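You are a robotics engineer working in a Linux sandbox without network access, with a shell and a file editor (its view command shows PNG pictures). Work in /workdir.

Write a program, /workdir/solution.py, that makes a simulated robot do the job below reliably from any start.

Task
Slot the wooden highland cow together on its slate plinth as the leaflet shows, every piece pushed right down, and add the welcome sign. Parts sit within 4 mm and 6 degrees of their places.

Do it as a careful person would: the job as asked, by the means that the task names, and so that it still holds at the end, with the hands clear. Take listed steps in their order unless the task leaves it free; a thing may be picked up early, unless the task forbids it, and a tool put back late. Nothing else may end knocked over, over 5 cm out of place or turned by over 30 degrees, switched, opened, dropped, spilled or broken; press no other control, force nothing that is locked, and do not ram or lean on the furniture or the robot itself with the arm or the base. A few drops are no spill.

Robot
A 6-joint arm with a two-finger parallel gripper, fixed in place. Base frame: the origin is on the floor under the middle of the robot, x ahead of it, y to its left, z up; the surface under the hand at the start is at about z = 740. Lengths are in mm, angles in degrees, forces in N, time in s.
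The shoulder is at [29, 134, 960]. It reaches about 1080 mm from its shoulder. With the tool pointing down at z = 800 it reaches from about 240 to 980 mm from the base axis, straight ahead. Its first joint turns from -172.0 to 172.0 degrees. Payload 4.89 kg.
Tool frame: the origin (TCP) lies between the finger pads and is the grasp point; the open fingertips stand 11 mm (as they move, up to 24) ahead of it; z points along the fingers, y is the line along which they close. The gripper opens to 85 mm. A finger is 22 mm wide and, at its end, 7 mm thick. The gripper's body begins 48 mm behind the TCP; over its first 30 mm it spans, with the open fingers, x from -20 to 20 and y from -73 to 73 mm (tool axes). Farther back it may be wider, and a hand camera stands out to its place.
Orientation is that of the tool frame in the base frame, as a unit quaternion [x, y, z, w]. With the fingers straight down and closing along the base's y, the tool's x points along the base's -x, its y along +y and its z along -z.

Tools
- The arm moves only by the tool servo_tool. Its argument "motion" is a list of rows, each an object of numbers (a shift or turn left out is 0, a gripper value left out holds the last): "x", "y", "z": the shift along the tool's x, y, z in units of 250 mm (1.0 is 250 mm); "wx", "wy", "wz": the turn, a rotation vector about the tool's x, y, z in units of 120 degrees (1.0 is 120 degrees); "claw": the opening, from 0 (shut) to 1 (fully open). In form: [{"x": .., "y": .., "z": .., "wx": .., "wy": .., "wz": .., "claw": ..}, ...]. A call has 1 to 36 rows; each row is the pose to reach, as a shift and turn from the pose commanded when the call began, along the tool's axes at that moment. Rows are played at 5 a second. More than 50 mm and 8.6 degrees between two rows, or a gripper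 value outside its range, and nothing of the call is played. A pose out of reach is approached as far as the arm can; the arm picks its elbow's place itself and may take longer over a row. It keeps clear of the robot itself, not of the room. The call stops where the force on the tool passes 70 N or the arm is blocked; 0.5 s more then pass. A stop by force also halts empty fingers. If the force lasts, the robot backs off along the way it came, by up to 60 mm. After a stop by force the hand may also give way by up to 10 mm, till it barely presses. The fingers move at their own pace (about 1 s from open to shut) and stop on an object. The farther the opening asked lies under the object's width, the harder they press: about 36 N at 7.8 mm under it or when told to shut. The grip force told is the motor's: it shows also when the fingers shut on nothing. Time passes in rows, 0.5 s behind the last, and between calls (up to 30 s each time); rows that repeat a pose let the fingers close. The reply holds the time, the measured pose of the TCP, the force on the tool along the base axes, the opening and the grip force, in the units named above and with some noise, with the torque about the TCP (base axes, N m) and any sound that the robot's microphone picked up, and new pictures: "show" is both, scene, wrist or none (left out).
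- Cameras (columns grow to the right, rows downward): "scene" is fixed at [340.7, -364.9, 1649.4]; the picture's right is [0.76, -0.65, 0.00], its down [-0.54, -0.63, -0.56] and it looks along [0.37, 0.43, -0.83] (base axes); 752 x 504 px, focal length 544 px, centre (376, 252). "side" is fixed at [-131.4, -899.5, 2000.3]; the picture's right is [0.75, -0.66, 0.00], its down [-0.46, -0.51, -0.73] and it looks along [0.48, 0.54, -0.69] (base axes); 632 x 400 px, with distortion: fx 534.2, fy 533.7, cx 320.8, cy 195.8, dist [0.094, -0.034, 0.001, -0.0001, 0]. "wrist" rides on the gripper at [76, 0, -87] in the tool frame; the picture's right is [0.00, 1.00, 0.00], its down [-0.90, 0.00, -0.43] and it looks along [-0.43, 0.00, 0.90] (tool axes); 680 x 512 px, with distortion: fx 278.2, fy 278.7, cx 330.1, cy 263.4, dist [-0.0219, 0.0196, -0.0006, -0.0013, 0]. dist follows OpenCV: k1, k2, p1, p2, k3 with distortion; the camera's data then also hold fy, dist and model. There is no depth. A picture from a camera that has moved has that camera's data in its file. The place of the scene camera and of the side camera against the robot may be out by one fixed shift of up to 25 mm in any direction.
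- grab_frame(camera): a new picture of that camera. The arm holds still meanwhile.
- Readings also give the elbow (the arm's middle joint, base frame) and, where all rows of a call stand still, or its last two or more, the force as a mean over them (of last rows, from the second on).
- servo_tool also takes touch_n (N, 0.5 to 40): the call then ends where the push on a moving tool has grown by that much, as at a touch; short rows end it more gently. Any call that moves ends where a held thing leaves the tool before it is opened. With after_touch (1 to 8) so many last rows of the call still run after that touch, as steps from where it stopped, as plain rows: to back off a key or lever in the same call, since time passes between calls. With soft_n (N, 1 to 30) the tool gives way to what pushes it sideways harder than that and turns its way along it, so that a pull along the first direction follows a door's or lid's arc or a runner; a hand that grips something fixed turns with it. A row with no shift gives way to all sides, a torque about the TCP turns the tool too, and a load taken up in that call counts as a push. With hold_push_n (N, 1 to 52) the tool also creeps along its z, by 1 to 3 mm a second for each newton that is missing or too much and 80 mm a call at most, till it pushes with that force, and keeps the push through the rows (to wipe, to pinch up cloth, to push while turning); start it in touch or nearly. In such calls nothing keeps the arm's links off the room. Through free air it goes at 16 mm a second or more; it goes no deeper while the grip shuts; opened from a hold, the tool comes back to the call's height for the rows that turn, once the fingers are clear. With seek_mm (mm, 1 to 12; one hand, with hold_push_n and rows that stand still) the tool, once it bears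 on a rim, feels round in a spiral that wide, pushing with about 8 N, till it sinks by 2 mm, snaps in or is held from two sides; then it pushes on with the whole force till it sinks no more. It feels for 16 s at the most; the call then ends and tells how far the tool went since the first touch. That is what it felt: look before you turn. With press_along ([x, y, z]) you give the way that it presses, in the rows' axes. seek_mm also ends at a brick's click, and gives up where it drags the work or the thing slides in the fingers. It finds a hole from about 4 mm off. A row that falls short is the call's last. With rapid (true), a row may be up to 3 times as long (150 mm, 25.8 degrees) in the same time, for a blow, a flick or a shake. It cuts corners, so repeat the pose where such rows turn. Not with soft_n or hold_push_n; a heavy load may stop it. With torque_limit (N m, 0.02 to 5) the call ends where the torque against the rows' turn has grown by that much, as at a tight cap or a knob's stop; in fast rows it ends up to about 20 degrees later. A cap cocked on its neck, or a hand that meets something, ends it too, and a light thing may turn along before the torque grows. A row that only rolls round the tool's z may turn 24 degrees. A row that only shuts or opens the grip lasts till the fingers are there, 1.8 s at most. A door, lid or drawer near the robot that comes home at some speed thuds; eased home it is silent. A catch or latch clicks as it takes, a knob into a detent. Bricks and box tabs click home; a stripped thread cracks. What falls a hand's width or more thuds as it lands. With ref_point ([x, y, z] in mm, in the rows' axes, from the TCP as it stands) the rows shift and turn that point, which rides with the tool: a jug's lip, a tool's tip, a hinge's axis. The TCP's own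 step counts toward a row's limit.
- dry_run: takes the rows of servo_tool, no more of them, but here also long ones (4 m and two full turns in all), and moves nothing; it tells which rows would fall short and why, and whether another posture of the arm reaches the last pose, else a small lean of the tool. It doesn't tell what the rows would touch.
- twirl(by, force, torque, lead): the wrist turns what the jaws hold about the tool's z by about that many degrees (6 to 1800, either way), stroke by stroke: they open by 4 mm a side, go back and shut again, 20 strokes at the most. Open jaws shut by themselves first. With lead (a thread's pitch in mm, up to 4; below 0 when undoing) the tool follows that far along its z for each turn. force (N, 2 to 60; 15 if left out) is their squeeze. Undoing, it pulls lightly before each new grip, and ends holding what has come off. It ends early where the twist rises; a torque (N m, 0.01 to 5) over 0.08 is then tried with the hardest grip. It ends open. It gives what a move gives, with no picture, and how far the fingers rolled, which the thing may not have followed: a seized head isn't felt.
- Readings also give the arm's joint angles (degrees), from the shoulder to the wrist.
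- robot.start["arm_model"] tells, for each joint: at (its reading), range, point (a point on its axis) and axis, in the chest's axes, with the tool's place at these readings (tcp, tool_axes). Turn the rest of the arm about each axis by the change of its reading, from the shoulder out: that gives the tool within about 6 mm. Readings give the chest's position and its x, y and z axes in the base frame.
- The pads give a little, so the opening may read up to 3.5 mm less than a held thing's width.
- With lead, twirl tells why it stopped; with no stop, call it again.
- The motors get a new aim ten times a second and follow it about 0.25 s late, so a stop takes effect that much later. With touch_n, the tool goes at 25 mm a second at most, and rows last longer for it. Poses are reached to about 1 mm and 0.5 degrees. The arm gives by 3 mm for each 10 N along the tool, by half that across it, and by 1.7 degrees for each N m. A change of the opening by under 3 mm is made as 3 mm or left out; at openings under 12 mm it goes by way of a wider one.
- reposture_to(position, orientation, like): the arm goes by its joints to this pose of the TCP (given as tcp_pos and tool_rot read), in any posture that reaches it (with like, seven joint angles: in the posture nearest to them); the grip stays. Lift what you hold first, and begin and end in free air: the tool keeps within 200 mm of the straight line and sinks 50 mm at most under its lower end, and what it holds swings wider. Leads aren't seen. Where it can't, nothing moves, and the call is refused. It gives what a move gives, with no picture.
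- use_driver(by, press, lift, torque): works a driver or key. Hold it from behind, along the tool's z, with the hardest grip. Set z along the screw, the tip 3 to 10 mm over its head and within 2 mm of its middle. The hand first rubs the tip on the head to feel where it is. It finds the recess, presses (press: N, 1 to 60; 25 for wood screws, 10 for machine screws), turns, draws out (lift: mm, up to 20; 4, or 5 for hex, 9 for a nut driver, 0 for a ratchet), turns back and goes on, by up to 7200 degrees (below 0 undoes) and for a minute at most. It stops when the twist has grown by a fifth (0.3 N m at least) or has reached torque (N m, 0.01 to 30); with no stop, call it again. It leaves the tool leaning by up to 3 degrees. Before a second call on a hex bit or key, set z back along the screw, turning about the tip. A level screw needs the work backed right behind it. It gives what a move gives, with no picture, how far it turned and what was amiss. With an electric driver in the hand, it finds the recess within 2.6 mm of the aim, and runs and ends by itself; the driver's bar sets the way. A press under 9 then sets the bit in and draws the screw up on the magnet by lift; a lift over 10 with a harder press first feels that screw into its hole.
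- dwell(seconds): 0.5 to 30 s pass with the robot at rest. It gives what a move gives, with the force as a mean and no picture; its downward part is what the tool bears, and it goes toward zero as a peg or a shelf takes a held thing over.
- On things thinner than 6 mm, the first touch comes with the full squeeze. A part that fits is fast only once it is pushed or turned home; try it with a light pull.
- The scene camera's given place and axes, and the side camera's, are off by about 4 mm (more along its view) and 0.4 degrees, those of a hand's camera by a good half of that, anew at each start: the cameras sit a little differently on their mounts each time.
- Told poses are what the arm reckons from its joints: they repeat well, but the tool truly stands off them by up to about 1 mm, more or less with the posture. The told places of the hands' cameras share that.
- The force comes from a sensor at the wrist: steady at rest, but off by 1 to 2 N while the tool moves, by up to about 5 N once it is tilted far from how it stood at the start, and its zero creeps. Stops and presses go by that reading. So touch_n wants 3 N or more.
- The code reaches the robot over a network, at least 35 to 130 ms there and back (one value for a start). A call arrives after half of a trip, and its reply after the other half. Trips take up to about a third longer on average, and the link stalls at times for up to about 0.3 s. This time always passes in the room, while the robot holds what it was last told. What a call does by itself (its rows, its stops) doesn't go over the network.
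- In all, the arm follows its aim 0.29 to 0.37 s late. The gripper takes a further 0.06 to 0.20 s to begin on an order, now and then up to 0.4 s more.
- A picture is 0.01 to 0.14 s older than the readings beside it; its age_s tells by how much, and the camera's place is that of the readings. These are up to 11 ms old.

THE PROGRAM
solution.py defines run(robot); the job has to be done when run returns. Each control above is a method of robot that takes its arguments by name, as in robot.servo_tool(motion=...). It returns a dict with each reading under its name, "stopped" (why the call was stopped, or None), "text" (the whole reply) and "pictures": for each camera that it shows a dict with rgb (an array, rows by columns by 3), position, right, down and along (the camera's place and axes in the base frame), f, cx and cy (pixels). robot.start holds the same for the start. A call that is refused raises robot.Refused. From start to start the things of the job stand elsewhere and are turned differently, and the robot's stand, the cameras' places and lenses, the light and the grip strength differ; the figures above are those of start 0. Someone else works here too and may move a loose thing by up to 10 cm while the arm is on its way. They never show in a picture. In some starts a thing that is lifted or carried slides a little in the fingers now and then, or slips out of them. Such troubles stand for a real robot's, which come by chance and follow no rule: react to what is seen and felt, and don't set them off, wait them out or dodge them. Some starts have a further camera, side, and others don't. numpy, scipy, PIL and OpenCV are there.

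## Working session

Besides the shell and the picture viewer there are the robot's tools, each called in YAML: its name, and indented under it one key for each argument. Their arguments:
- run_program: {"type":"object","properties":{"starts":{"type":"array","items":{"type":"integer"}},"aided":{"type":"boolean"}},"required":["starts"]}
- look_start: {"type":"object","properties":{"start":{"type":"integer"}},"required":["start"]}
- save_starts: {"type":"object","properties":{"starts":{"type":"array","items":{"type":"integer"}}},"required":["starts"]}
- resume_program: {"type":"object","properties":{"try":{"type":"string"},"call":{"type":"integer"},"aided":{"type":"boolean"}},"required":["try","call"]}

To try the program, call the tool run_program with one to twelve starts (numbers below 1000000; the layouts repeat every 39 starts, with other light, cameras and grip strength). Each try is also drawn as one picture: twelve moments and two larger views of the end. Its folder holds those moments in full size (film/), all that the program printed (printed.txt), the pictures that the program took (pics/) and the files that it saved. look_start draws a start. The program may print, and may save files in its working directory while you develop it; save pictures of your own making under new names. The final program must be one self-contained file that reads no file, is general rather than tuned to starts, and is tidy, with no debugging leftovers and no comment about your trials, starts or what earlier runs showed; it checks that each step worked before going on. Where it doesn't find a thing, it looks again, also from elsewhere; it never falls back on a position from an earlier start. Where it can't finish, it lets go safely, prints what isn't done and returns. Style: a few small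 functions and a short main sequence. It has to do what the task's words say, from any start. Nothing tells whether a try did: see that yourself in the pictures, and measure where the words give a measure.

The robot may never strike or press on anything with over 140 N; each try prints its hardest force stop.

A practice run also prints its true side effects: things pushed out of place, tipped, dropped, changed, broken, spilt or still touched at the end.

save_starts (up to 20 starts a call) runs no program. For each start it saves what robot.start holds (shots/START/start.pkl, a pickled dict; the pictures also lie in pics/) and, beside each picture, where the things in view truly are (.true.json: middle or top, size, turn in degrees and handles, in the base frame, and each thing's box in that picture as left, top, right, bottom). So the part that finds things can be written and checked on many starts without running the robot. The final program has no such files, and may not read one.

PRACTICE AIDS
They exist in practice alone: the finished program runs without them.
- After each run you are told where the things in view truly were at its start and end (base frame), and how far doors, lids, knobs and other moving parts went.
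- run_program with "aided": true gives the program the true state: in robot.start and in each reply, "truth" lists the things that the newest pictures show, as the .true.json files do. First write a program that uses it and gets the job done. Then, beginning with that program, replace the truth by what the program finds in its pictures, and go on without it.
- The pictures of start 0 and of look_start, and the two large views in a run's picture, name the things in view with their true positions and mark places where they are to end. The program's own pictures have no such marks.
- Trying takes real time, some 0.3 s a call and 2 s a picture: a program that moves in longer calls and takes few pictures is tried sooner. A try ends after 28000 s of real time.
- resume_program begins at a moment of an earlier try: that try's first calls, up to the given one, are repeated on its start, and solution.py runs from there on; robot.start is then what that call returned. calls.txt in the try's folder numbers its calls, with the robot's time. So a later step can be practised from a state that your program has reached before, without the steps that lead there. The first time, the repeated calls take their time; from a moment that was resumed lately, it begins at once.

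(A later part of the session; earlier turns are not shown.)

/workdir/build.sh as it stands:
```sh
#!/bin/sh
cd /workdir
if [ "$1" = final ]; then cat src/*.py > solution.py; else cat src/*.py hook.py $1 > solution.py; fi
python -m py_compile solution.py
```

run_program:
  starts: [103,108,101,104]
  aided: true

```text
start 103: the program ran to its end; ended at 315 s after 129 calls; force stops 0; side effects: none; picture: runs/036_start103/film.png
truly, at the start (base frame, mm): large rib middle [827.0, 436.0, 794.0], turned -7.0 degrees; pair of legs middle [823.0, 402.0, 790.0], turned -7.0 degrees; cow face middle [819.0, 368.0, 780.0], turned -7.0 degrees; small rib middle [815.0, 334.0, 783.0], turned -7.0 degrees; cow muzzle middle [811.0, 301.0, 767.0], turned -7.0 degrees; medium rib middle [807.0, 267.0, 789.0], turned -7.0 degrees; cow tail middle [862.0, -193.0, 778.0], turned -17.0 degrees; medium rib middle [853.0, -225.0, 789.0], turned -17.0 degrees; pair of horns middle [843.0, -258.0, 783.0], turned -17.0 degrees; pair of legs middle [833.0, -290.0, 790.0], turned -17.0 degrees; small rib middle [823.0, -323.0, 783.0], turned -17.0 degrees; cow fringe middle [813.0, -355.0, 769.0], turned -17.0 degrees; large rib middle [803.0, -388.0, 794.0], turned -17.0 degrees; cow backbone middle [963.0, 421.0, 783.0], turned -107.0 degrees; welcome sign middle [1014.0, -222.0, 765.0], turned -110.0 degrees
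truly, at the end (base frame, mm): large rib middle [827.0, 436.0, 794.0], turned -7.0 degrees; pair of legs middle [823.0, 402.0, 790.0], turned -7.0 degrees; cow face middle [731.0, 63.0, 743.0], turned -4.0 degrees; small rib middle [815.0, 334.0, 783.0], turned -7.0 degrees; cow muzzle middle [811.0, 301.0, 767.0], turned -7.0 degrees; medium rib middle [807.0, 267.0, 789.0], turned -7.0 degrees; cow tail middle [862.0, -193.0, 778.0], turned -17.0 degrees; medium rib middle [853.0, -225.0, 789.0], turned -17.0 degrees; pair of horns middle [843.0, -258.0, 783.0], turned -17.0 degrees; pair of legs middle [833.0, -290.0, 790.0], turned -17.0 degrees; small rib middle [823.0, -323.0, 783.0], turned -17.0 degrees; cow fringe middle [813.0, -355.0, 769.0], turned -17.0 degrees; large rib middle [803.0, -388.0, 794.0], turned -17.0 degrees; cow backbone middle [963.0, 421.0, 783.0], turned -107.0 degrees; welcome sign middle [834.0, 50.0, 765.0], turned -90.0 degrees; slotted holder middle [817.0, 351.0, 749.0], turned -97.0 degrees
! sign wedge [-56.82  -0.41  19.35] [-58.5   -0.02  18.78] [-0.2, -0.3, 4.2]
! sign wedge [-58.25   0.35  18.73] [-59.18   0.43  17.04] [2.2, 0.7, 2.2]
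! face [753.46 103.19 743.89] -1.00
! drag (array([753.46, 103.19, 771.09]), array([ 0.,  0., -1.]), array([-25. , -43.3,   0. ]))
! dragged [729.3  60.6 769.9] [0.8, 3.8, 6.1] None
! face [732.46  66.55 743.21] -1.00

start 108: the program ran to its end; ended at 322 s after 129 calls; force stops 0; side effects: none; picture: runs/036_start108/film.png
truly, at the start (base frame, mm): large rib middle [724.0, 313.0, 794.0], turned 10.0 degrees; pair of legs middle [730.0, 279.0, 790.0], turned 10.0 degrees; cow face middle [737.0, 246.0, 780.0], turned 10.0 degrees; small rib middle [743.0, 212.0, 783.0], turned 10.0 degrees; cow muzzle middle [749.0, 179.0, 767.0], turned 10.0 degrees; medium rib middle [755.0, 145.0, 789.0], turned 10.0 degrees; cow tail middle [789.0, -258.0, 778.0], turned 1.0 degrees; medium rib middle [790.0, -292.0, 789.0], turned 1.0 degrees; pair of horns middle [790.0, -326.0, 783.0], turned 1.0 degrees; pair of legs middle [791.0, -360.0, 790.0], turned 1.0 degrees; small rib middle [792.0, -394.0, 783.0], turned 1.0 degrees; cow fringe middle [793.0, -428.0, 769.0], turned 1.0 degrees; large rib middle [794.0, -462.0, 794.0], turned 1.0 degrees; cow backbone middle [888.0, 303.0, 783.0], turned -77.0 degrees; welcome sign middle [937.0, -269.0, 765.0], turned -90.0 degrees; slotted holder middle [740.0, 229.0, 749.0], turned -80.0 degrees
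truly, at the end (base frame, mm): large rib middle [724.0, 313.0, 794.0], turned 10.0 degrees; pair of legs middle [730.0, 279.0, 790.0], turned 10.0 degrees; cow face middle [737.0, 246.0, 780.0], turned 10.0 degrees; small rib middle [743.0, 212.0, 783.0], turned 10.0 degrees; cow muzzle middle [749.0, 179.0, 767.0], turned 10.0 degrees; medium rib middle [755.0, 145.0, 789.0], turned 10.0 degrees; cow tail middle [708.0, -44.0, 743.0], turned 12.0 degrees; medium rib middle [790.0, -292.0, 789.0], turned 1.0 degrees; pair of horns middle [790.0, -326.0, 783.0], turned 1.0 degrees; pair of legs middle [791.0, -360.0, 790.0], turned 1.0 degrees; small rib middle [792.0, -394.0, 783.0], turned 1.0 degrees; cow fringe middle [793.0, -428.0, 769.0], turned 1.0 degrees; large rib middle [794.0, -462.0, 794.0], turned 1.0 degrees; cow backbone middle [888.0, 303.0, 783.0], turned -77.0 degrees; welcome sign middle [784.0, -50.0, 765.0], turned -90.0 degrees; slotted holder middle [740.0, 229.0, 749.0], turned -80.0 degrees
! sign wedge [-56.77   0.    18.92] [-58.62  -0.13  18.29] [0.9, -0.1, 5.3]
! sign wedge [-58.43  -0.34  18.38] [-58.96  -0.24  16.06] [1.8, -0.4, 2.7]
! tail [695.67  -2.21 743.58] -1.00
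! drag (array([695.67,  -2.21, 770.78]), array([ 0.,  0., -1.]), array([ 12.94, -48.3 ,   0.  ]))
! dragged [709.3 -50.3 769.3] [0.1, 3.0, 5.4] None
! tail [709.29 -45.61 743.33] 1.00

start 101: the program ran to its end; ended at 314 s after 123 calls; force stops 0; side effects: none; picture: runs/036_start101/film.png
truly, at the start (base frame, mm): large rib middle [746.0, 351.0, 794.0], turned -2.0 degrees; pair of legs middle [744.0, 317.0, 790.0], turned -2.0 degrees; cow face middle [743.0, 283.0, 780.0], turned -2.0 degrees; small rib middle [742.0, 249.0, 783.0], turned -2.0 degrees; cow muzzle middle [741.0, 215.0, 767.0], turned -2.0 degrees; medium rib middle [740.0, 181.0, 789.0], turned -2.0 degrees; cow tail middle [697.0, -107.0, 778.0], turned -7.0 degrees; medium rib middle [693.0, -141.0, 789.0], turned -7.0 degrees; pair of horns middle [689.0, -175.0, 783.0], turned -7.0 degrees; pair of legs middle [685.0, -209.0, 790.0], turned -7.0 degrees; small rib middle [681.0, -242.0, 783.0], turned -7.0 degrees; cow fringe middle [677.0, -276.0, 769.0], turned -7.0 degrees; large rib middle [673.0, -310.0, 794.0], turned -7.0 degrees; cow backbone middle [890.0, 353.0, 783.0], turned -72.0 degrees; welcome sign middle [842.0, -313.0, 765.0], turned -91.0 degrees
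truly, at the end (base frame, mm): large rib middle [746.0, 352.0, 794.0], turned -2.0 degrees; pair of legs middle [744.0, 318.0, 790.0], turned -2.0 degrees; cow face middle [671.0, 3.0, 743.0], turned -27.0 degrees; small rib middle [742.0, 250.0, 783.0], turned -2.0 degrees; cow muzzle middle [741.0, 216.0, 767.0], turned -2.0 degrees; medium rib middle [740.0, 182.0, 789.0], turned -2.0 degrees; cow tail middle [697.0, -107.0, 778.0], turned -7.0 degrees; medium rib middle [693.0, -141.0, 789.0], turned -7.0 degrees; pair of horns middle [689.0, -175.0, 783.0], turned -7.0 degrees; pair of legs middle [685.0, -209.0, 790.0], turned -7.0 degrees; small rib middle [681.0, -242.0, 783.0], turned -7.0 degrees; cow fringe middle [677.0, -276.0, 769.0], turned -7.0 degrees; large rib middle [673.0, -310.0, 794.0], turned -7.0 degrees; cow backbone middle [890.0, 353.0, 783.0], turned -72.0 degrees; welcome sign middle [784.0, 0.0, 765.0], turned -90.0 degrees; slotted holder middle [743.0, 267.0, 749.0], turned -92.0 degrees
! sign wedge [-57.12  -0.16  18.75] [-58.63   0.03  17.74] [2.4, -0.3, 4.0]
! face [713.85   7.46 743.55] -1.00
! drag (array([713.85,   7.46, 770.75]), array([ 0.,  0., -1.]), array([-50.,   0.,   0.]))
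! dragged [664.9   7.7 769.9] [2.3, -0.4, 5.6] None
! face [673.17   7.44 743.39] -1.00

start 104: the program ran to its end; ended at 314 s after 123 calls; force stops 0; side effects: none; picture: runs/036_start104/film.png
truly, at the start (base frame, mm): large rib middle [707.0, 307.0, 794.0], turned 0.0 degrees; pair of legs middle [707.0, 273.0, 790.0], turned 0.0 degrees; cow face middle [707.0, 239.0, 780.0], turned 0.0 degrees; small rib middle [707.0, 205.0, 783.0], turned 0.0 degrees; cow muzzle middle [707.0, 171.0, 767.0], turned 0.0 degrees; medium rib middle [707.0, 137.0, 789.0], turned 0.0 degrees; cow tail middle [719.0, -265.0, 778.0], turned -8.0 degrees; medium rib middle [714.0, -299.0, 789.0], turned -8.0 degrees; pair of horns middle [710.0, -333.0, 783.0], turned -8.0 degrees; pair of legs middle [705.0, -366.0, 790.0], turned -8.0 degrees; small rib middle [700.0, -400.0, 783.0], turned -8.0 degrees; cow fringe middle [695.0, -434.0, 769.0], turned -8.0 degrees; large rib middle [690.0, -467.0, 794.0], turned -8.0 degrees; cow backbone middle [897.0, 259.0, 783.0], turned -94.0 degrees; welcome sign middle [853.0, -275.0, 765.0], turned -109.0 degrees; slotted holder middle [707.0, 222.0, 749.0], turned -90.0 degrees
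truly, at the end (base frame, mm): large rib middle [619.0, -21.0, 743.0], turned -5.0 degrees; pair of legs middle [707.0, 273.0, 790.0], turned 0.0 degrees; cow face middle [707.0, 239.0, 780.0], turned 0.0 degrees; small rib middle [707.0, 205.0, 783.0], turned 0.0 degrees; cow muzzle middle [707.0, 171.0, 767.0], turned 0.0 degrees; medium rib middle [707.0, 137.0, 789.0], turned 0.0 degrees; cow tail middle [719.0, -265.0, 778.0], turned -8.0 degrees; medium rib middle [714.0, -299.0, 789.0], turned -8.0 degrees; pair of horns middle [710.0, -333.0, 783.0], turned -8.0 degrees; pair of legs middle [705.0, -366.0, 790.0], turned -8.0 degrees; small rib middle [700.0, -400.0, 783.0], turned -8.0 degrees; cow fringe middle [695.0, -434.0, 769.0], turned -8.0 degrees; large rib middle [690.0, -467.0, 794.0], turned -8.0 degrees; cow backbone middle [897.0, 259.0, 783.0], turned -94.0 degrees; welcome sign middle [734.0, -50.0, 765.0], turned -90.0 degrees; slotted holder middle [707.0, 222.0, 749.0], turned -90.0 degrees
! sign wedge [-57.39   0.24  15.9 ] [-57.68   0.24  16.04] [7.2, 1.9, -1.2]
! large rib [653.11  11.63 743.77] 1.00
! drag (array([653.11,  11.63, 770.97]), array([ 0.,  0., -1.]), array([-35.36, -35.36,   0.  ]))
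! dragged [619.  -22.9 769.7] [1.6, 4.2, 6.8] None
! large rib [618.12 -22.69 743.68] 1.00
```

```bash
cd /workdir && sort -n v/mem.txt | tail -1
sed -i "s/print('! sign wedge'/print(' sign wedge'/; s/print('! drag/print(' fetch drag/" src/h_job.py; ./build.sh; rm -rf src_v3; cp -r src src_v3; (for i in $(seq 1 500); do free -m | awk '/Mem/{print $3}'; sleep 3; done > v/mem.txt 2>&1 &)
```

```text
1570
```

run_program:
  starts: [101,104,107,111,112,113,114,115,116,117,118,119]
  aided: true

```text
start 101: the program ran to its end; ended at 759 s after 362 calls; force stops 0; side effects: none; picture: runs/037_start101/film.png
truly, at the start (base frame, mm): large rib middle [746.0, 351.0, 794.0], turned -2.0 degrees; pair of legs middle [744.0, 317.0, 790.0], turned -2.0 degrees; cow face middle [743.0, 283.0, 780.0], turned -2.0 degrees; small rib middle [742.0, 249.0, 783.0], turned -2.0 degrees; cow muzzle middle [741.0, 215.0, 767.0], turned -2.0 degrees; medium rib middle [740.0, 181.0, 789.0], turned -2.0 degrees; cow tail middle [697.0, -107.0, 778.0], turned -7.0 degrees; medium rib middle [693.0, -141.0, 789.0], turned -7.0 degrees; pair of horns middle [689.0, -175.0, 783.0], turned -7.0 degrees; pair of legs middle [685.0, -209.0, 790.0], turned -7.0 degrees; small rib middle [681.0, -242.0, 783.0], turned -7.0 degrees; cow fringe middle [677.0, -276.0, 769.0], turned -7.0 degrees; large rib middle [673.0, -310.0, 794.0], turned -7.0 degrees; cow backbone middle [890.0, 353.0, 783.0], turned -72.0 degrees; welcome sign middle [842.0, -313.0, 765.0], turned -91.0 degrees
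truly, at the end (base frame, mm): large rib middle [840.0, -22.0, 837.0], turned -1.0 degrees; pair of legs middle [840.0, -58.0, 790.0], turned 0.0 degrees; cow face middle [840.0, 94.0, 854.0], turned 0.0 degrees; small rib middle [840.0, 50.0, 835.0], turned 0.0 degrees; cow muzzle middle [840.0, 136.0, 831.0], turned 0.0 degrees; medium rib middle [840.0, 26.0, 836.0], turned 0.0 degrees; cow tail middle [841.0, -94.0, 838.0], turned 0.0 degrees; medium rib middle [840.0, -46.0, 836.0], turned 0.0 degrees; pair of horns middle [840.0, 73.0, 871.0], turned 0.0 degrees; pair of legs middle [840.0, 38.0, 790.0], turned 0.0 degrees; small rib middle [841.0, -69.0, 835.0], turned 0.0 degrees; cow fringe middle [840.0, 115.0, 869.0], turned 0.0 degrees; large rib middle [840.0, 2.0, 837.0], turned 0.0 degrees; cow backbone middle [840.0, 21.0, 837.0], turned -90.0 degrees; welcome sign middle [784.0, 0.0, 765.0], turned -90.0 degrees; slate plinth middle [840.0, 0.0, 750.0], turned -90.0 degrees
! Trouble: the legs is not in the hand
Done

start 104: the program ran to its end; ended at 688 s after 344 calls; force stops 0; side effects: none; picture: runs/037_start104/film.png
truly, at the start (base frame, mm): large rib middle [707.0, 307.0, 794.0], turned 0.0 degrees; pair of legs middle [707.0, 273.0, 790.0], turned 0.0 degrees; cow face middle [707.0, 239.0, 780.0], turned 0.0 degrees; small rib middle [707.0, 205.0, 783.0], turned 0.0 degrees; cow muzzle middle [707.0, 171.0, 767.0], turned 0.0 degrees; medium rib middle [707.0, 137.0, 789.0], turned 0.0 degrees; cow tail middle [719.0, -265.0, 778.0], turned -8.0 degrees; medium rib middle [714.0, -299.0, 789.0], turned -8.0 degrees; pair of horns middle [710.0, -333.0, 783.0], turned -8.0 degrees; pair of legs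 middle [705.0, -366.0, 790.0], turned -8.0 degrees; small rib middle [700.0, -400.0, 783.0], turned -8.0 degrees; cow fringe middle [695.0, -434.0, 769.0], turned -8.0 degrees; large rib middle [690.0, -467.0, 794.0], turned -8.0 degrees; cow backbone middle [897.0, 259.0, 783.0], turned -94.0 degrees; welcome sign middle [853.0, -275.0, 765.0], turned -109.0 degrees; slotted holder middle [707.0, 222.0, 749.0], turned -90.0 degrees
truly, at the end (base frame, mm): large rib middle [790.0, -48.0, 837.0], turned 0.0 degrees; pair of legs middle [790.0, -12.0, 790.0], turned 0.0 degrees; cow face middle [789.0, 44.0, 854.0], turned 0.0 degrees; small rib middle [790.0, 0.0, 835.0], turned 0.0 degrees; cow muzzle middle [789.0, 86.0, 831.0], turned 0.0 degrees; medium rib middle [790.0, -24.0, 836.0], turned 0.0 degrees; cow tail middle [790.0, -144.0, 838.0], turned 0.0 degrees; medium rib middle [790.0, -96.0, 836.0], turned 0.0 degrees; pair of horns middle [789.0, 23.0, 871.0], turned 0.0 degrees; pair of legs middle [790.0, -108.0, 790.0], turned 0.0 degrees; small rib middle [790.0, -120.0, 835.0], turned 0.0 degrees; cow fringe middle [790.0, 65.0, 869.0], turned 0.0 degrees; large rib middle [790.0, -72.0, 837.0], turned 0.0 degrees; cow backbone middle [790.0, -29.0, 837.0], turned -90.0 degrees; welcome sign middle [734.0, -50.0, 765.0], turned -90.0 degrees; slate plinth middle [790.0, -50.0, 750.0], turned -90.0 degrees
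Done

start 107: the program ran to its end; ended at 691 s after 355 calls; force stops 0; side effects: none; picture: runs/037_start107/film.png
truly, at the start (base frame, mm): large rib middle [723.0, 252.0, 794.0], turned 14.0 degrees; pair of legs middle [731.0, 219.0, 790.0], turned 14.0 degrees; cow face middle [739.0, 186.0, 780.0], turned 14.0 degrees; small rib middle [747.0, 153.0, 783.0], turned 14.0 degrees; cow muzzle middle [755.0, 120.0, 767.0], turned 14.0 degrees; medium rib middle [763.0, 87.0, 789.0], turned 14.0 degrees; cow tail middle [803.0, -280.0, 778.0], turned -4.0 degrees; medium rib middle [801.0, -314.0, 789.0], turned -4.0 degrees; pair of horns middle [798.0, -348.0, 783.0], turned -4.0 degrees; pair of legs middle [796.0, -382.0, 790.0], turned -4.0 degrees; small rib middle [793.0, -415.0, 783.0], turned -4.0 degrees; cow fringe middle [791.0, -449.0, 769.0], turned -4.0 degrees; large rib middle [788.0, -483.0, 794.0], turned -4.0 degrees; cow backbone middle [951.0, 181.0, 783.0], turned -82.0 degrees; welcome sign middle [987.0, -296.0, 765.0], turned -84.0 degrees
truly, at the end (base frame, mm): large rib middle [840.0, -98.0, 837.0], turned 0.0 degrees; pair of legs middle [840.0, -62.0, 790.0], turned 0.0 degrees; cow face middle [839.0, -6.0, 854.0], turned 0.0 degrees; small rib middle [840.0, -50.0, 835.0], turned 0.0 degrees; cow muzzle middle [839.0, 36.0, 831.0], turned 0.0 degrees; medium rib middle [840.0, -74.0, 836.0], turned 0.0 degrees; cow tail middle [840.0, -194.0, 838.0], turned 0.0 degrees; medium rib middle [840.0, -146.0, 836.0], turned 0.0 degrees; pair of horns middle [839.0, -27.0, 871.0], turned 0.0 degrees; pair of legs middle [840.0, -158.0, 790.0], turned 0.0 degrees; small rib middle [840.0, -170.0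, 835.0], turned 0.0 degrees; cow fringe middle [839.0, 15.0, 869.0], turned 0.0 degrees; large rib middle [840.0, -122.0, 837.0], turned 0.0 degrees; cow backbone middle [840.0, -80.0, 837.0], turned -90.0 degrees; welcome sign middle [784.0, -100.0, 765.0], turned -90.0 degrees; slate plinth middle [840.0, -100.0, 750.0], turned -90.0 degrees
Done

start 111: the program ran to its end; ended at 902 s after 329 calls; force stops 0; side effects: none; picture: runs/037_start111/film.png
truly, at the start (base frame, mm): large rib middle [807.0, 479.0, 794.0], turned -16.0 degrees; pair of legs middle [797.0, 447.0, 790.0], turned -16.0 degrees; cow face middle [788.0, 414.0, 780.0], turned -16.0 degrees; small rib middle [779.0, 381.0, 783.0], turned -16.0 degrees; cow muzzle middle [770.0, 348.0, 767.0], turned -16.0 degrees; medium rib middle [761.0, 315.0, 789.0], turned -16.0 degrees; cow tail middle [737.0, -169.0, 778.0], turned -13.0 degrees; medium rib middle [730.0, -202.0, 789.0], turned -13.0 degrees; pair of horns middle [722.0, -235.0, 783.0], turned -13.0 degrees; pair of legs middle [714.0, -268.0, 790.0], turned -13.0 degrees; small rib middle [706.0, -301.0, 783.0], turned -13.0 degrees; cow fringe middle [699.0, -335.0, 769.0], turned -13.0 degrees; large rib middle [691.0, -368.0, 794.0], turned -13.0 degrees; cow backbone middle [911.0, 375.0, 783.0], turned -88.0 degrees; welcome sign middle [934.0, -196.0, 765.0], turned -93.0 degrees
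truly, at the end (base frame, mm): large rib middle [841.0, 52.0, 837.0], turned 0.0 degrees; pair of legs middle [841.0, 88.0, 790.0], turned 0.0 degrees; cow face middle [788.0, 413.0, 780.0], turned -15.0 degrees; small rib middle [779.0, 381.0, 783.0], turned -15.0 degrees; cow muzzle middle [770.0, 348.0, 767.0], turned -15.0 degrees; medium rib middle [164.0, 119.0, 49.0], turned 104.0 degrees; cow tail middle [737.0, -169.0, 778.0], turned -13.0 degrees; medium rib middle [730.0, -202.0, 789.0], turned -13.0 degrees; pair of horns middle [722.0, -235.0, 783.0], turned -13.0 degrees; pair of legs middle [840.0, -8.0, 790.0], turned 0.0 degrees; small rib middle [706.0, -302.0, 783.0], turned -13.0 degrees; cow fringe middle [699.0, -335.0, 769.0], turned -13.0 degrees; large rib middle [841.0, 28.0, 837.0], turned 0.0 degrees; cow backbone middle [841.0, 71.0, 837.0], turned -90.0 degrees; welcome sign middle [934.0, -196.0, 765.0], turned -93.0 degrees; leaflet middle [1078.0, 134.0, 873.0], turned -84.0 degrees
! Trouble: the medium rib is not in the hand
! Trouble: the medium rib is not in the hand
! Trouble: the medium rib is not in the hand
! Trouble: the medium rib is not in the hand
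Not done, as there is no way to take the medium rib: medium rib, medium rib, small rib, small rib, horns, face, muzzle, fringe, sign, tail

start 112: the program ran to its end; ended at 684 s after 355 calls; force stops 0; side effects: none; picture: runs/037_start112/film.png
truly, at the start (base frame, mm): large rib middle [733.0, 226.0, 794.0], turned 6.0 degrees; pair of legs middle [736.0, 192.0, 790.0], turned 6.0 degrees; cow face middle [740.0, 158.0, 780.0], turned 6.0 degrees; small rib middle [744.0, 125.0, 783.0], turned 6.0 degrees; cow muzzle middle [747.0, 91.0, 767.0], turned 6.0 degrees; medium rib middle [751.0, 57.0, 789.0], turned 6.0 degrees; cow tail middle [778.0, -262.0, 778.0], turned 29.0 degrees; medium rib middle [794.0, -292.0, 789.0], turned 29.0 degrees; pair of horns middle [810.0, -322.0, 783.0], turned 29.0 degrees; pair of legs middle [827.0, -352.0, 790.0], turned 29.0 degrees; small rib middle [843.0, -382.0, 783.0], turned 29.0 degrees; cow fringe middle [859.0, -411.0, 769.0], turned 29.0 degrees; large rib middle [876.0, -441.0, 794.0], turned 29.0 degrees; cow backbone middle [950.0, 237.0, 783.0], turned -85.0 degrees; welcome sign middle [1019.0, -262.0, 765.0], turned -78.0 degrees; slotted holder middle [742.0, 142.0, 749.0], turned -84.0 degrees
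truly, at the end (base frame, mm): large rib middle [890.0, -48.0, 837.0], turned 0.0 degrees; pair of legs middle [890.0, -12.0, 790.0], turned 0.0 degrees; cow face middle [890.0, 44.0, 854.0], turned 0.0 degrees; small rib middle [890.0, 0.0, 835.0], turned 0.0 degrees; medium rib middle [890.0, -24.0, 836.0], turned 0.0 degrees; cow tail middle [889.0, -144.0, 838.0], turned 0.0 degrees; medium rib middle [890.0, -96.0, 836.0], turned 0.0 degrees; pair of horns middle [890.0, 23.0, 871.0], turned 0.0 degrees; pair of legs middle [890.0, -108.0, 790.0], turned 0.0 degrees; small rib middle [890.0, -120.0, 835.0], turned 0.0 degrees; cow fringe middle [890.0, 65.0, 869.0], turned 0.0 degrees; large rib middle [890.0, -72.0, 837.0], turned 0.0 degrees; cow backbone middle [890.0, -29.0, 837.0], turned -90.0 degrees; welcome sign middle [834.0, -50.0, 765.0], turned -90.0 degrees; slate plinth middle [890.0, -50.0, 750.0], turned -90.0 degrees; grooved holder middle [1008.0, -265.0, 749.0], turned -78.0 degrees
Done

start 113: the program ran to its end; ended at 687 s after 347 calls; force stops 0; side effects: none; picture: runs/037_start113/film.png
truly, at the start (base frame, mm): large rib middle [828.0, 341.0, 794.0], turned 12.0 degrees; pair of legs middle [835.0, 308.0, 790.0], turned 12.0 degrees; cow face middle [843.0, 275.0, 780.0], turned 12.0 degrees; small rib middle [850.0, 241.0, 783.0], turned 12.0 degrees; cow muzzle middle [857.0, 208.0, 767.0], turned 12.0 degrees; medium rib middle [865.0, 175.0, 789.0], turned 12.0 degrees; cow tail middle [728.0, -280.0, 778.0], turned 28.0 degrees; medium rib middle [744.0, -310.0, 789.0], turned 28.0 degrees; pair of horns middle [760.0, -340.0, 783.0], turned 28.0 degrees; pair of legs middle [776.0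, -370.0, 790.0], turned 28.0 degrees; small rib middle [792.0, -400.0, 783.0], turned 28.0 degrees; cow fringe middle [808.0, -430.0, 769.0], turned 28.0 degrees; large rib middle [824.0, -460.0, 794.0], turned 28.0 degrees; cow backbone middle [964.0, 289.0, 783.0], turned -84.0 degrees; welcome sign middle [982.0, -292.0, 765.0], turned -92.0 degrees; slate plinth middle [890.0, -50.0, 750.0], turned -90.0 degrees
truly, at the end (base frame, mm): large rib middle [890.0, -48.0, 837.0], turned 0.0 degrees; pair of legs middle [890.0, -12.0, 790.0], turned 0.0 degrees; cow face middle [890.0, 44.0, 854.0], turned 0.0 degrees; small rib middle [890.0, 0.0, 835.0], turned 0.0 degrees; medium rib middle [890.0, -24.0, 836.0], turned 0.0 degrees; cow tail middle [890.0, -144.0, 838.0], turned 0.0 degrees; medium rib middle [890.0, -96.0, 836.0], turned 1.0 degrees; pair of horns middle [890.0, 23.0, 871.0], turned 0.0 degrees; pair of legs middle [890.0, -108.0, 790.0], turned 0.0 degrees; small rib middle [890.0, -120.0, 835.0], turned 0.0 degrees; cow fringe middle [890.0, 65.0, 869.0], turned 0.0 degrees; large rib middle [890.0, -72.0, 837.0], turned 0.0 degrees; cow backbone middle [890.0, -29.0, 837.0], turned -90.0 degrees; welcome sign middle [834.0, -50.0, 765.0], turned -90.0 degrees; slate plinth middle [890.0, -50.0, 750.0], turned -90.0 degrees; leaflet middle [1199.0, -66.0, 873.0], turned -76.0 degrees
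Done

start 114: the program ran to its end; ended at 683 s after 349 calls; force stops 0; side effects: none; picture: runs/037_start114/film.png
truly, at the start (base frame, mm): large rib middle [713.0, 468.0, 794.0], turned 0.0 degrees; pair of legs middle [713.0, 434.0, 790.0], turned 0.0 degrees; cow face middle [713.0, 400.0, 780.0], turned 0.0 degrees; small rib middle [713.0, 366.0, 783.0], turned 0.0 degrees; cow muzzle middle [713.0, 332.0, 767.0], turned 0.0 degrees; medium rib middle [713.0, 298.0, 789.0], turned 0.0 degrees; cow tail middle [742.0, -135.0, 778.0], turned 4.0 degrees; medium rib middle [744.0, -169.0, 789.0], turned 4.0 degrees; pair of horns middle [747.0, -203.0, 783.0], turned 4.0 degrees; pair of legs middle [749.0, -237.0, 790.0], turned 4.0 degrees; small rib middle [751.0, -271.0, 783.0], turned 4.0 degrees; cow fringe middle [753.0, -305.0, 769.0], turned 4.0 degrees; large rib middle [755.0, -339.0, 794.0], turned 4.0 degrees; cow backbone middle [834.0, 391.0, 783.0], turned -88.0 degrees; welcome sign middle [853.0, -223.0, 765.0], turned -90.0 degrees; slotted holder middle [749.0, -237.0, 749.0], turned -86.0 degrees
truly, at the end (base frame, mm): large rib middle [790.0, 28.0, 837.0], turned 0.0 degrees; pair of legs middle [790.0, -8.0, 790.0], turned 0.0 degrees; cow face middle [790.0, 144.0, 854.0], turned 0.0 degrees; small rib middle [790.0, 100.0, 835.0], turned 0.0 degrees; cow muzzle middle [791.0, 186.0, 831.0], turned 0.0 degrees; medium rib middle [790.0, 76.0, 836.0], turned 0.0 degrees; cow tail middle [790.0, -44.0, 838.0], turned -1.0 degrees; medium rib middle [790.0, 4.0, 836.0], turned 0.0 degrees; pair of horns middle [790.0, 123.0, 871.0], turned 0.0 degrees; pair of legs middle [790.0, 88.0, 790.0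], turned 0.0 degrees; small rib middle [790.0, -20.0, 835.0], turned 0.0 degrees; cow fringe middle [790.0, 165.0, 869.0], turned 0.0 degrees; large rib middle [790.0, 52.0, 837.0], turned 0.0 degrees; cow backbone middle [790.0, 70.0, 837.0], turned -90.0 degrees; welcome sign middle [734.0, 50.0, 765.0], turned -90.0 degrees; slate plinth middle [790.0, 50.0, 750.0], turned -90.0 degrees
Done

start 115: the program ran to its end; ended at 687 s after 348 calls; force stops 0; side effects: none; picture: runs/037_start115/film.png
truly, at the start (base frame, mm): large rib middle [724.0, 354.0, 794.0], turned 22.0 degrees; pair of legs middle [736.0, 322.0, 790.0], turned 22.0 degrees; cow face middle [749.0, 290.0, 780.0], turned 22.0 degrees; small rib middle [761.0, 259.0, 783.0], turned 22.0 degrees; medium rib middle [787.0, 196.0, 789.0], turned 22.0 degrees; cow tail middle [708.0, -231.0, 778.0], turned 10.0 degrees; medium rib middle [714.0, -264.0, 789.0], turned 10.0 degrees; pair of horns middle [720.0, -298.0, 783.0], turned 10.0 degrees; pair of legs middle [726.0, -331.0, 790.0], turned 10.0 degrees; small rib middle [731.0, -365.0, 783.0], turned 10.0 degrees; cow fringe middle [737.0, -398.0, 769.0], turned 10.0 degrees; large rib middle [743.0, -431.0, 794.0], turned 10.0 degrees; cow backbone middle [959.0, 360.0, 783.0], turned -67.0 degrees; welcome sign middle [905.0, -299.0, 765.0], turned -79.0 degrees; slate plinth middle [840.0, 0.0, 750.0], turned -90.0 degrees; slotted holder middle [755.0, 275.0, 749.0], turned -68.0 degrees
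truly, at the end (base frame, mm): large rib middle [840.0, 2.0, 837.0], turned 0.0 degrees; pair of legs middle [840.0, 38.0, 790.0], turned 0.0 degrees; cow face middle [840.0, 94.0, 854.0], turned 0.0 degrees; small rib middle [840.0, 50.0, 835.0], turned 0.0 degrees; cow muzzle middle [840.0, 136.0, 831.0], turned 0.0 degrees; medium rib middle [840.0, 26.0, 836.0], turned 0.0 degrees; cow tail middle [840.0, -94.0, 838.0], turned 0.0 degrees; medium rib middle [840.0, -46.0, 836.0], turned 0.0 degrees; pair of horns middle [840.0, 73.0, 871.0], turned 0.0 degrees; pair of legs middle [840.0, -58.0, 790.0], turned 0.0 degrees; small rib middle [840.0, -70.0, 835.0], turned 0.0 degrees; cow fringe middle [840.0, 115.0, 869.0], turned 0.0 degrees; large rib middle [840.0, -22.0, 837.0], turned 0.0 degrees; cow backbone middle [840.0, 21.0, 837.0], turned -90.0 degrees; welcome sign middle [784.0, 0.0, 765.0], turned -90.0 degrees; slate plinth middle [840.0, 0.0, 750.0], turned -90.0 degrees
Done

start 116: the program ran to its end; ended at 259 s after 115 calls; force stops 0; side effects: none; picture: runs/037_start116/film.png
truly, at the start (base frame, mm): large rib middle [926.0, 299.0, 794.0], turned -35.0 degrees; pair of legs middle [907.0, 271.0, 790.0], turned -35.0 degrees; cow face middle [887.0, 243.0, 780.0], turned -35.0 degrees; small rib middle [868.0, 215.0, 783.0], turned -35.0 degrees; cow muzzle middle [848.0, 187.0, 767.0], turned -35.0 degrees; medium rib middle [829.0, 159.0, 789.0], turned -35.0 degrees; cow tail middle [912.0, -222.0, 778.0], turned -12.0 degrees; medium rib middle [905.0, -255.0, 789.0], turned -12.0 degrees; pair of horns middle [898.0, -288.0, 783.0], turned -12.0 degrees; pair of legs middle [891.0, -322.0,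 790.0], turned -12.0 degrees; small rib middle [885.0, -355.0, 783.0], turned -12.0 degrees; cow fringe middle [878.0, -388.0, 769.0], turned -12.0 degrees; large rib middle [871.0, -422.0, 794.0], turned -12.0 degrees; cow backbone middle [1018.0, 238.0, 783.0], turned -84.0 degrees; welcome sign middle [1036.0, -354.0, 765.0], turned -109.0 degrees
truly, at the end (base frame, mm): large rib middle [926.0, 299.0, 794.0], turned -35.0 degrees; pair of legs middle [940.0, -14.0, 791.0], turned 0.0 degrees; cow face middle [887.0, 243.0, 780.0], turned -35.0 degrees; small rib middle [868.0, 215.0, 783.0], turned -35.0 degrees; cow muzzle middle [848.0, 187.0, 767.0], turned -35.0 degrees; medium rib middle [829.0, 159.0, 789.0], turned -35.0 degrees; cow tail middle [912.0, -222.0, 778.0], turned -12.0 degrees; medium rib middle [905.0, -255.0, 789.0], turned -12.0 degrees; pair of horns middle [898.0, -288.0, 783.0], turned -12.0 degrees; pair of legs middle [940.0, -108.0, 790.0], turned 0.0 degrees; small rib middle [885.0, -355.0, 783.0], turned -12.0 degrees; cow fringe middle [878.0, -388.0, 769.0], turned -12.0 degrees; large rib middle [871.0, -422.0, 794.0], turned -12.0 degrees; cow backbone middle [742.0, -50.0, 778.0], turned 0.0 degrees; welcome sign middle [1036.0, -354.0, 765.0], turned -109.0 degrees; slate plinth middle [940.0, -50.0, 750.0], turned -90.0 degrees
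! Trouble: the backbone does not go into the slot
Not done, as there is no place for the backbone: backbone, large rib, large rib, medium rib, medium rib, small rib, small rib, horns, face, muzzle, fringe, sign, tail

start 117: the program ran to its end; ended at 675 s after 348 calls; force stops 0; side effects: none; picture: runs/037_start117/film.png
truly, at the start (base frame, mm): large rib middle [746.0, 380.0, 794.0], turned -33.0 degrees; pair of legs middle [727.0, 352.0, 790.0], turned -33.0 degrees; cow face middle [709.0, 323.0, 780.0], turned -33.0 degrees; small rib middle [691.0, 295.0, 783.0], turned -33.0 degrees; cow muzzle middle [672.0, 266.0, 767.0], turned -33.0 degrees; medium rib middle [654.0, 238.0, 789.0], turned -33.0 degrees; cow tail middle [756.0, -181.0, 778.0], turned -9.0 degrees; medium rib middle [750.0, -214.0, 789.0], turned -9.0 degrees; pair of horns middle [745.0, -248.0, 783.0], turned -9.0 degrees; pair of legs middle [739.0, -281.0, 790.0], turned -9.0 degrees; small rib middle [734.0, -315.0, 783.0], turned -9.0 degrees; cow fringe middle [728.0, -349.0, 769.0], turned -9.0 degrees; large rib middle [723.0, -382.0, 794.0], turned -9.0 degrees; cow backbone middle [874.0, 357.0, 783.0], turned -95.0 degrees; welcome sign middle [865.0, -286.0, 765.0], turned -104.0 degrees; slotted holder middle [700.0, 309.0, 749.0], turned -123.0 degrees
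truly, at the end (base frame, mm): large rib middle [790.0, 2.0, 837.0], turned 1.0 degrees; pair of legs middle [790.0, 38.0, 790.0], turned 0.0 degrees; cow face middle [789.0, 94.0, 854.0], turned 0.0 degrees; small rib middle [789.0, 50.0, 835.0], turned 0.0 degrees; cow muzzle middle [789.0, 136.0, 831.0], turned 0.0 degrees; medium rib middle [790.0, -46.0, 836.0], turned 0.0 degrees; cow tail middle [790.0, -95.0, 838.0], turned 0.0 degrees; medium rib middle [790.0, 26.0, 836.0], turned 2.0 degrees; pair of horns middle [789.0, 73.0, 871.0], turned 0.0 degrees; pair of legs middle [790.0, -58.0, 790.0], turned 0.0 degrees; small rib middle [790.0, -70.0, 835.0], turned 0.0 degrees; cow fringe middle [789.0, 115.0, 869.0], turned 0.0 degrees; large rib middle [790.0, -22.0, 837.0], turned 0.0 degrees; cow backbone middle [790.0, 20.0, 837.0], turned -90.0 degrees; welcome sign middle [734.0, 0.0, 765.0], turned -90.0 degrees; slate plinth middle [790.0, 0.0, 750.0], turned -90.0 degrees
Done

start 118: the program ran to its end; ended at 689 s after 354 calls; force stops 0; side effects: none; picture: runs/037_start118/film.png
truly, at the start (base frame, mm): large rib middle [798.0, 394.0, 794.0], turned -28.0 degrees; pair of legs middle [782.0, 364.0, 790.0], turned -28.0 degrees; cow face middle [766.0, 334.0, 780.0], turned -28.0 degrees; small rib middle [750.0, 304.0, 783.0], turned -28.0 degrees; cow muzzle middle [734.0, 274.0, 767.0], turned -28.0 degrees; medium rib middle [718.0, 244.0, 789.0], turned -28.0 degrees; cow tail middle [791.0, -203.0, 778.0], turned -24.0 degrees; medium rib middle [778.0, -234.0, 789.0], turned -24.0 degrees; pair of horns middle [764.0, -265.0, 783.0], turned -24.0 degrees; pair of legs middle [750.0, -296.0,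 790.0], turned -24.0 degrees; small rib middle [736.0, -327.0, 783.0], turned -24.0 degrees; cow fringe middle [722.0, -358.0, 769.0], turned -24.0 degrees; large rib middle [709.0, -389.0, 794.0], turned -24.0 degrees; cow backbone middle [912.0, 302.0, 783.0], turned -101.0 degrees; welcome sign middle [990.0, -285.0, 765.0], turned -72.0 degrees; slotted holder middle [750.0, -296.0, 749.0], turned -114.0 degrees
truly, at the end (base frame, mm): large rib middle [840.0, 2.0, 837.0], turned 0.0 degrees; pair of legs middle [840.0, 38.0, 790.0], turned 0.0 degrees; cow face middle [840.0, 94.0, 854.0], turned 0.0 degrees; small rib middle [840.0, 50.0, 835.0], turned 0.0 degrees; cow muzzle middle [840.0, 136.0, 831.0], turned 0.0 degrees; medium rib middle [840.0, 26.0, 836.0], turned 0.0 degrees; cow tail middle [840.0, -94.0, 838.0], turned 0.0 degrees; medium rib middle [840.0, -46.0, 836.0], turned 0.0 degrees; pair of horns middle [840.0, 73.0, 871.0], turned 0.0 degrees; pair of legs middle [840.0, -58.0, 790.0], turned 0.0 degrees; small rib middle [840.0, -70.0, 835.0], turned 0.0 degrees; cow fringe middle [840.0, 115.0, 869.0], turned 0.0 degrees; large rib middle [840.0, -22.0, 837.0], turned 0.0 degrees; cow backbone middle [840.0, 20.0, 837.0], turned -90.0 degrees; welcome sign middle [784.0, 0.0, 765.0], turned -90.0 degrees; slate plinth middle [840.0, 0.0, 750.0], turned -90.0 degrees
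Done

start 119: the program ran to its end; ended at 859 s after 439 calls; force stops 0; side effects: none; picture: runs/037_start119/film.png
truly, at the start (base frame, mm): large rib middle [860.0, 287.0, 794.0], turned -6.0 degrees; pair of legs middle [856.0, 253.0, 790.0], turned -6.0 degrees; cow face middle [853.0, 219.0, 780.0], turned -6.0 degrees; small rib middle [850.0, 185.0, 783.0], turned -6.0 degrees; medium rib middle [843.0, 117.0, 789.0], turned -6.0 degrees; cow tail middle [783.0, -290.0, 778.0], turned 15.0 degrees; medium rib middle [792.0, -323.0, 789.0], turned 15.0 degrees; pair of horns middle [801.0, -356.0, 783.0], turned 15.0 degrees; pair of legs middle [810.0, -389.0, 790.0], turned 15.0 degrees; small rib middle [819.0, -422.0, 783.0], turned 15.0 degrees; cow fringe middle [828.0, -454.0, 769.0], turned 15.0 degrees; large rib middle [837.0, -487.0, 794.0], turned 15.0 degrees; cow backbone middle [980.0, 260.0, 783.0], turned -89.0 degrees; welcome sign middle [968.0, -345.0, 765.0], turned -83.0 degrees
truly, at the end (base frame, mm): large rib middle [890.0, -98.0, 837.0], turned 0.0 degrees; pair of legs middle [890.0, -62.0, 790.0], turned 0.0 degrees; cow face middle [890.0, -6.0, 854.0], turned 0.0 degrees; small rib middle [891.0, -50.0, 835.0], turned 0.0 degrees; cow muzzle middle [891.0, 36.0, 831.0], turned 0.0 degrees; medium rib middle [890.0, -74.0, 836.0], turned 0.0 degrees; cow tail middle [890.0, -194.0, 838.0], turned 0.0 degrees; medium rib middle [890.0, -146.0, 836.0], turned 0.0 degrees; pair of horns middle [890.0, -27.0, 871.0], turned 0.0 degrees; pair of legs middle [890.0, -158.0, 790.0], turned 0.0 degrees; small rib middle [890.0, -170.0, 835.0], turned 0.0 degrees; cow fringe middle [891.0,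 15.0, 869.0], turned 0.0 degrees; large rib middle [890.0, -122.0, 837.0], turned 0.0 degrees; cow backbone middle [890.0, -80.0, 837.0], turned -90.0 degrees; welcome sign middle [834.0, -100.0, 765.0], turned -90.0 degrees; slate plinth middle [890.0, -100.0, 750.0], turned -90.0 degrees
! Trouble: the legs does not go into the slot
Done
```

```bash
cd /workdir && wc -l src/*.py && cat build.sh && ls runs | tail -30
```

```text
   73 src/a_geom.py
  133 src/b_kit.py
  169 src/c_vision.py
  272 src/d_find.py
  165 src/e_arm.py
  105 src/f_grips.py
  177 src/g_bench.py
  322 src/h_job.py
 1416 total
#!/bin/sh
cd /workdir
if [ "$1" = final ]; then cat src/*.py > solution.py; else cat src/*.py hook.py $1 > solution.py; fi
python -m py_compile solution.py
034_start1
034_start2
035_start100
035_start101
035_start102
035_start103
035_start104
035_start105
035_start106
035_start107
035_start108
035_start109
035_start110
035_start111
036_start101
036_start103
036_start104
036_start108
037_start101
037_start104
037_start107
037_start111
037_start112
037_start113
037_start114
037_start115
037_start116
037_start117
037_start118
037_start119
```

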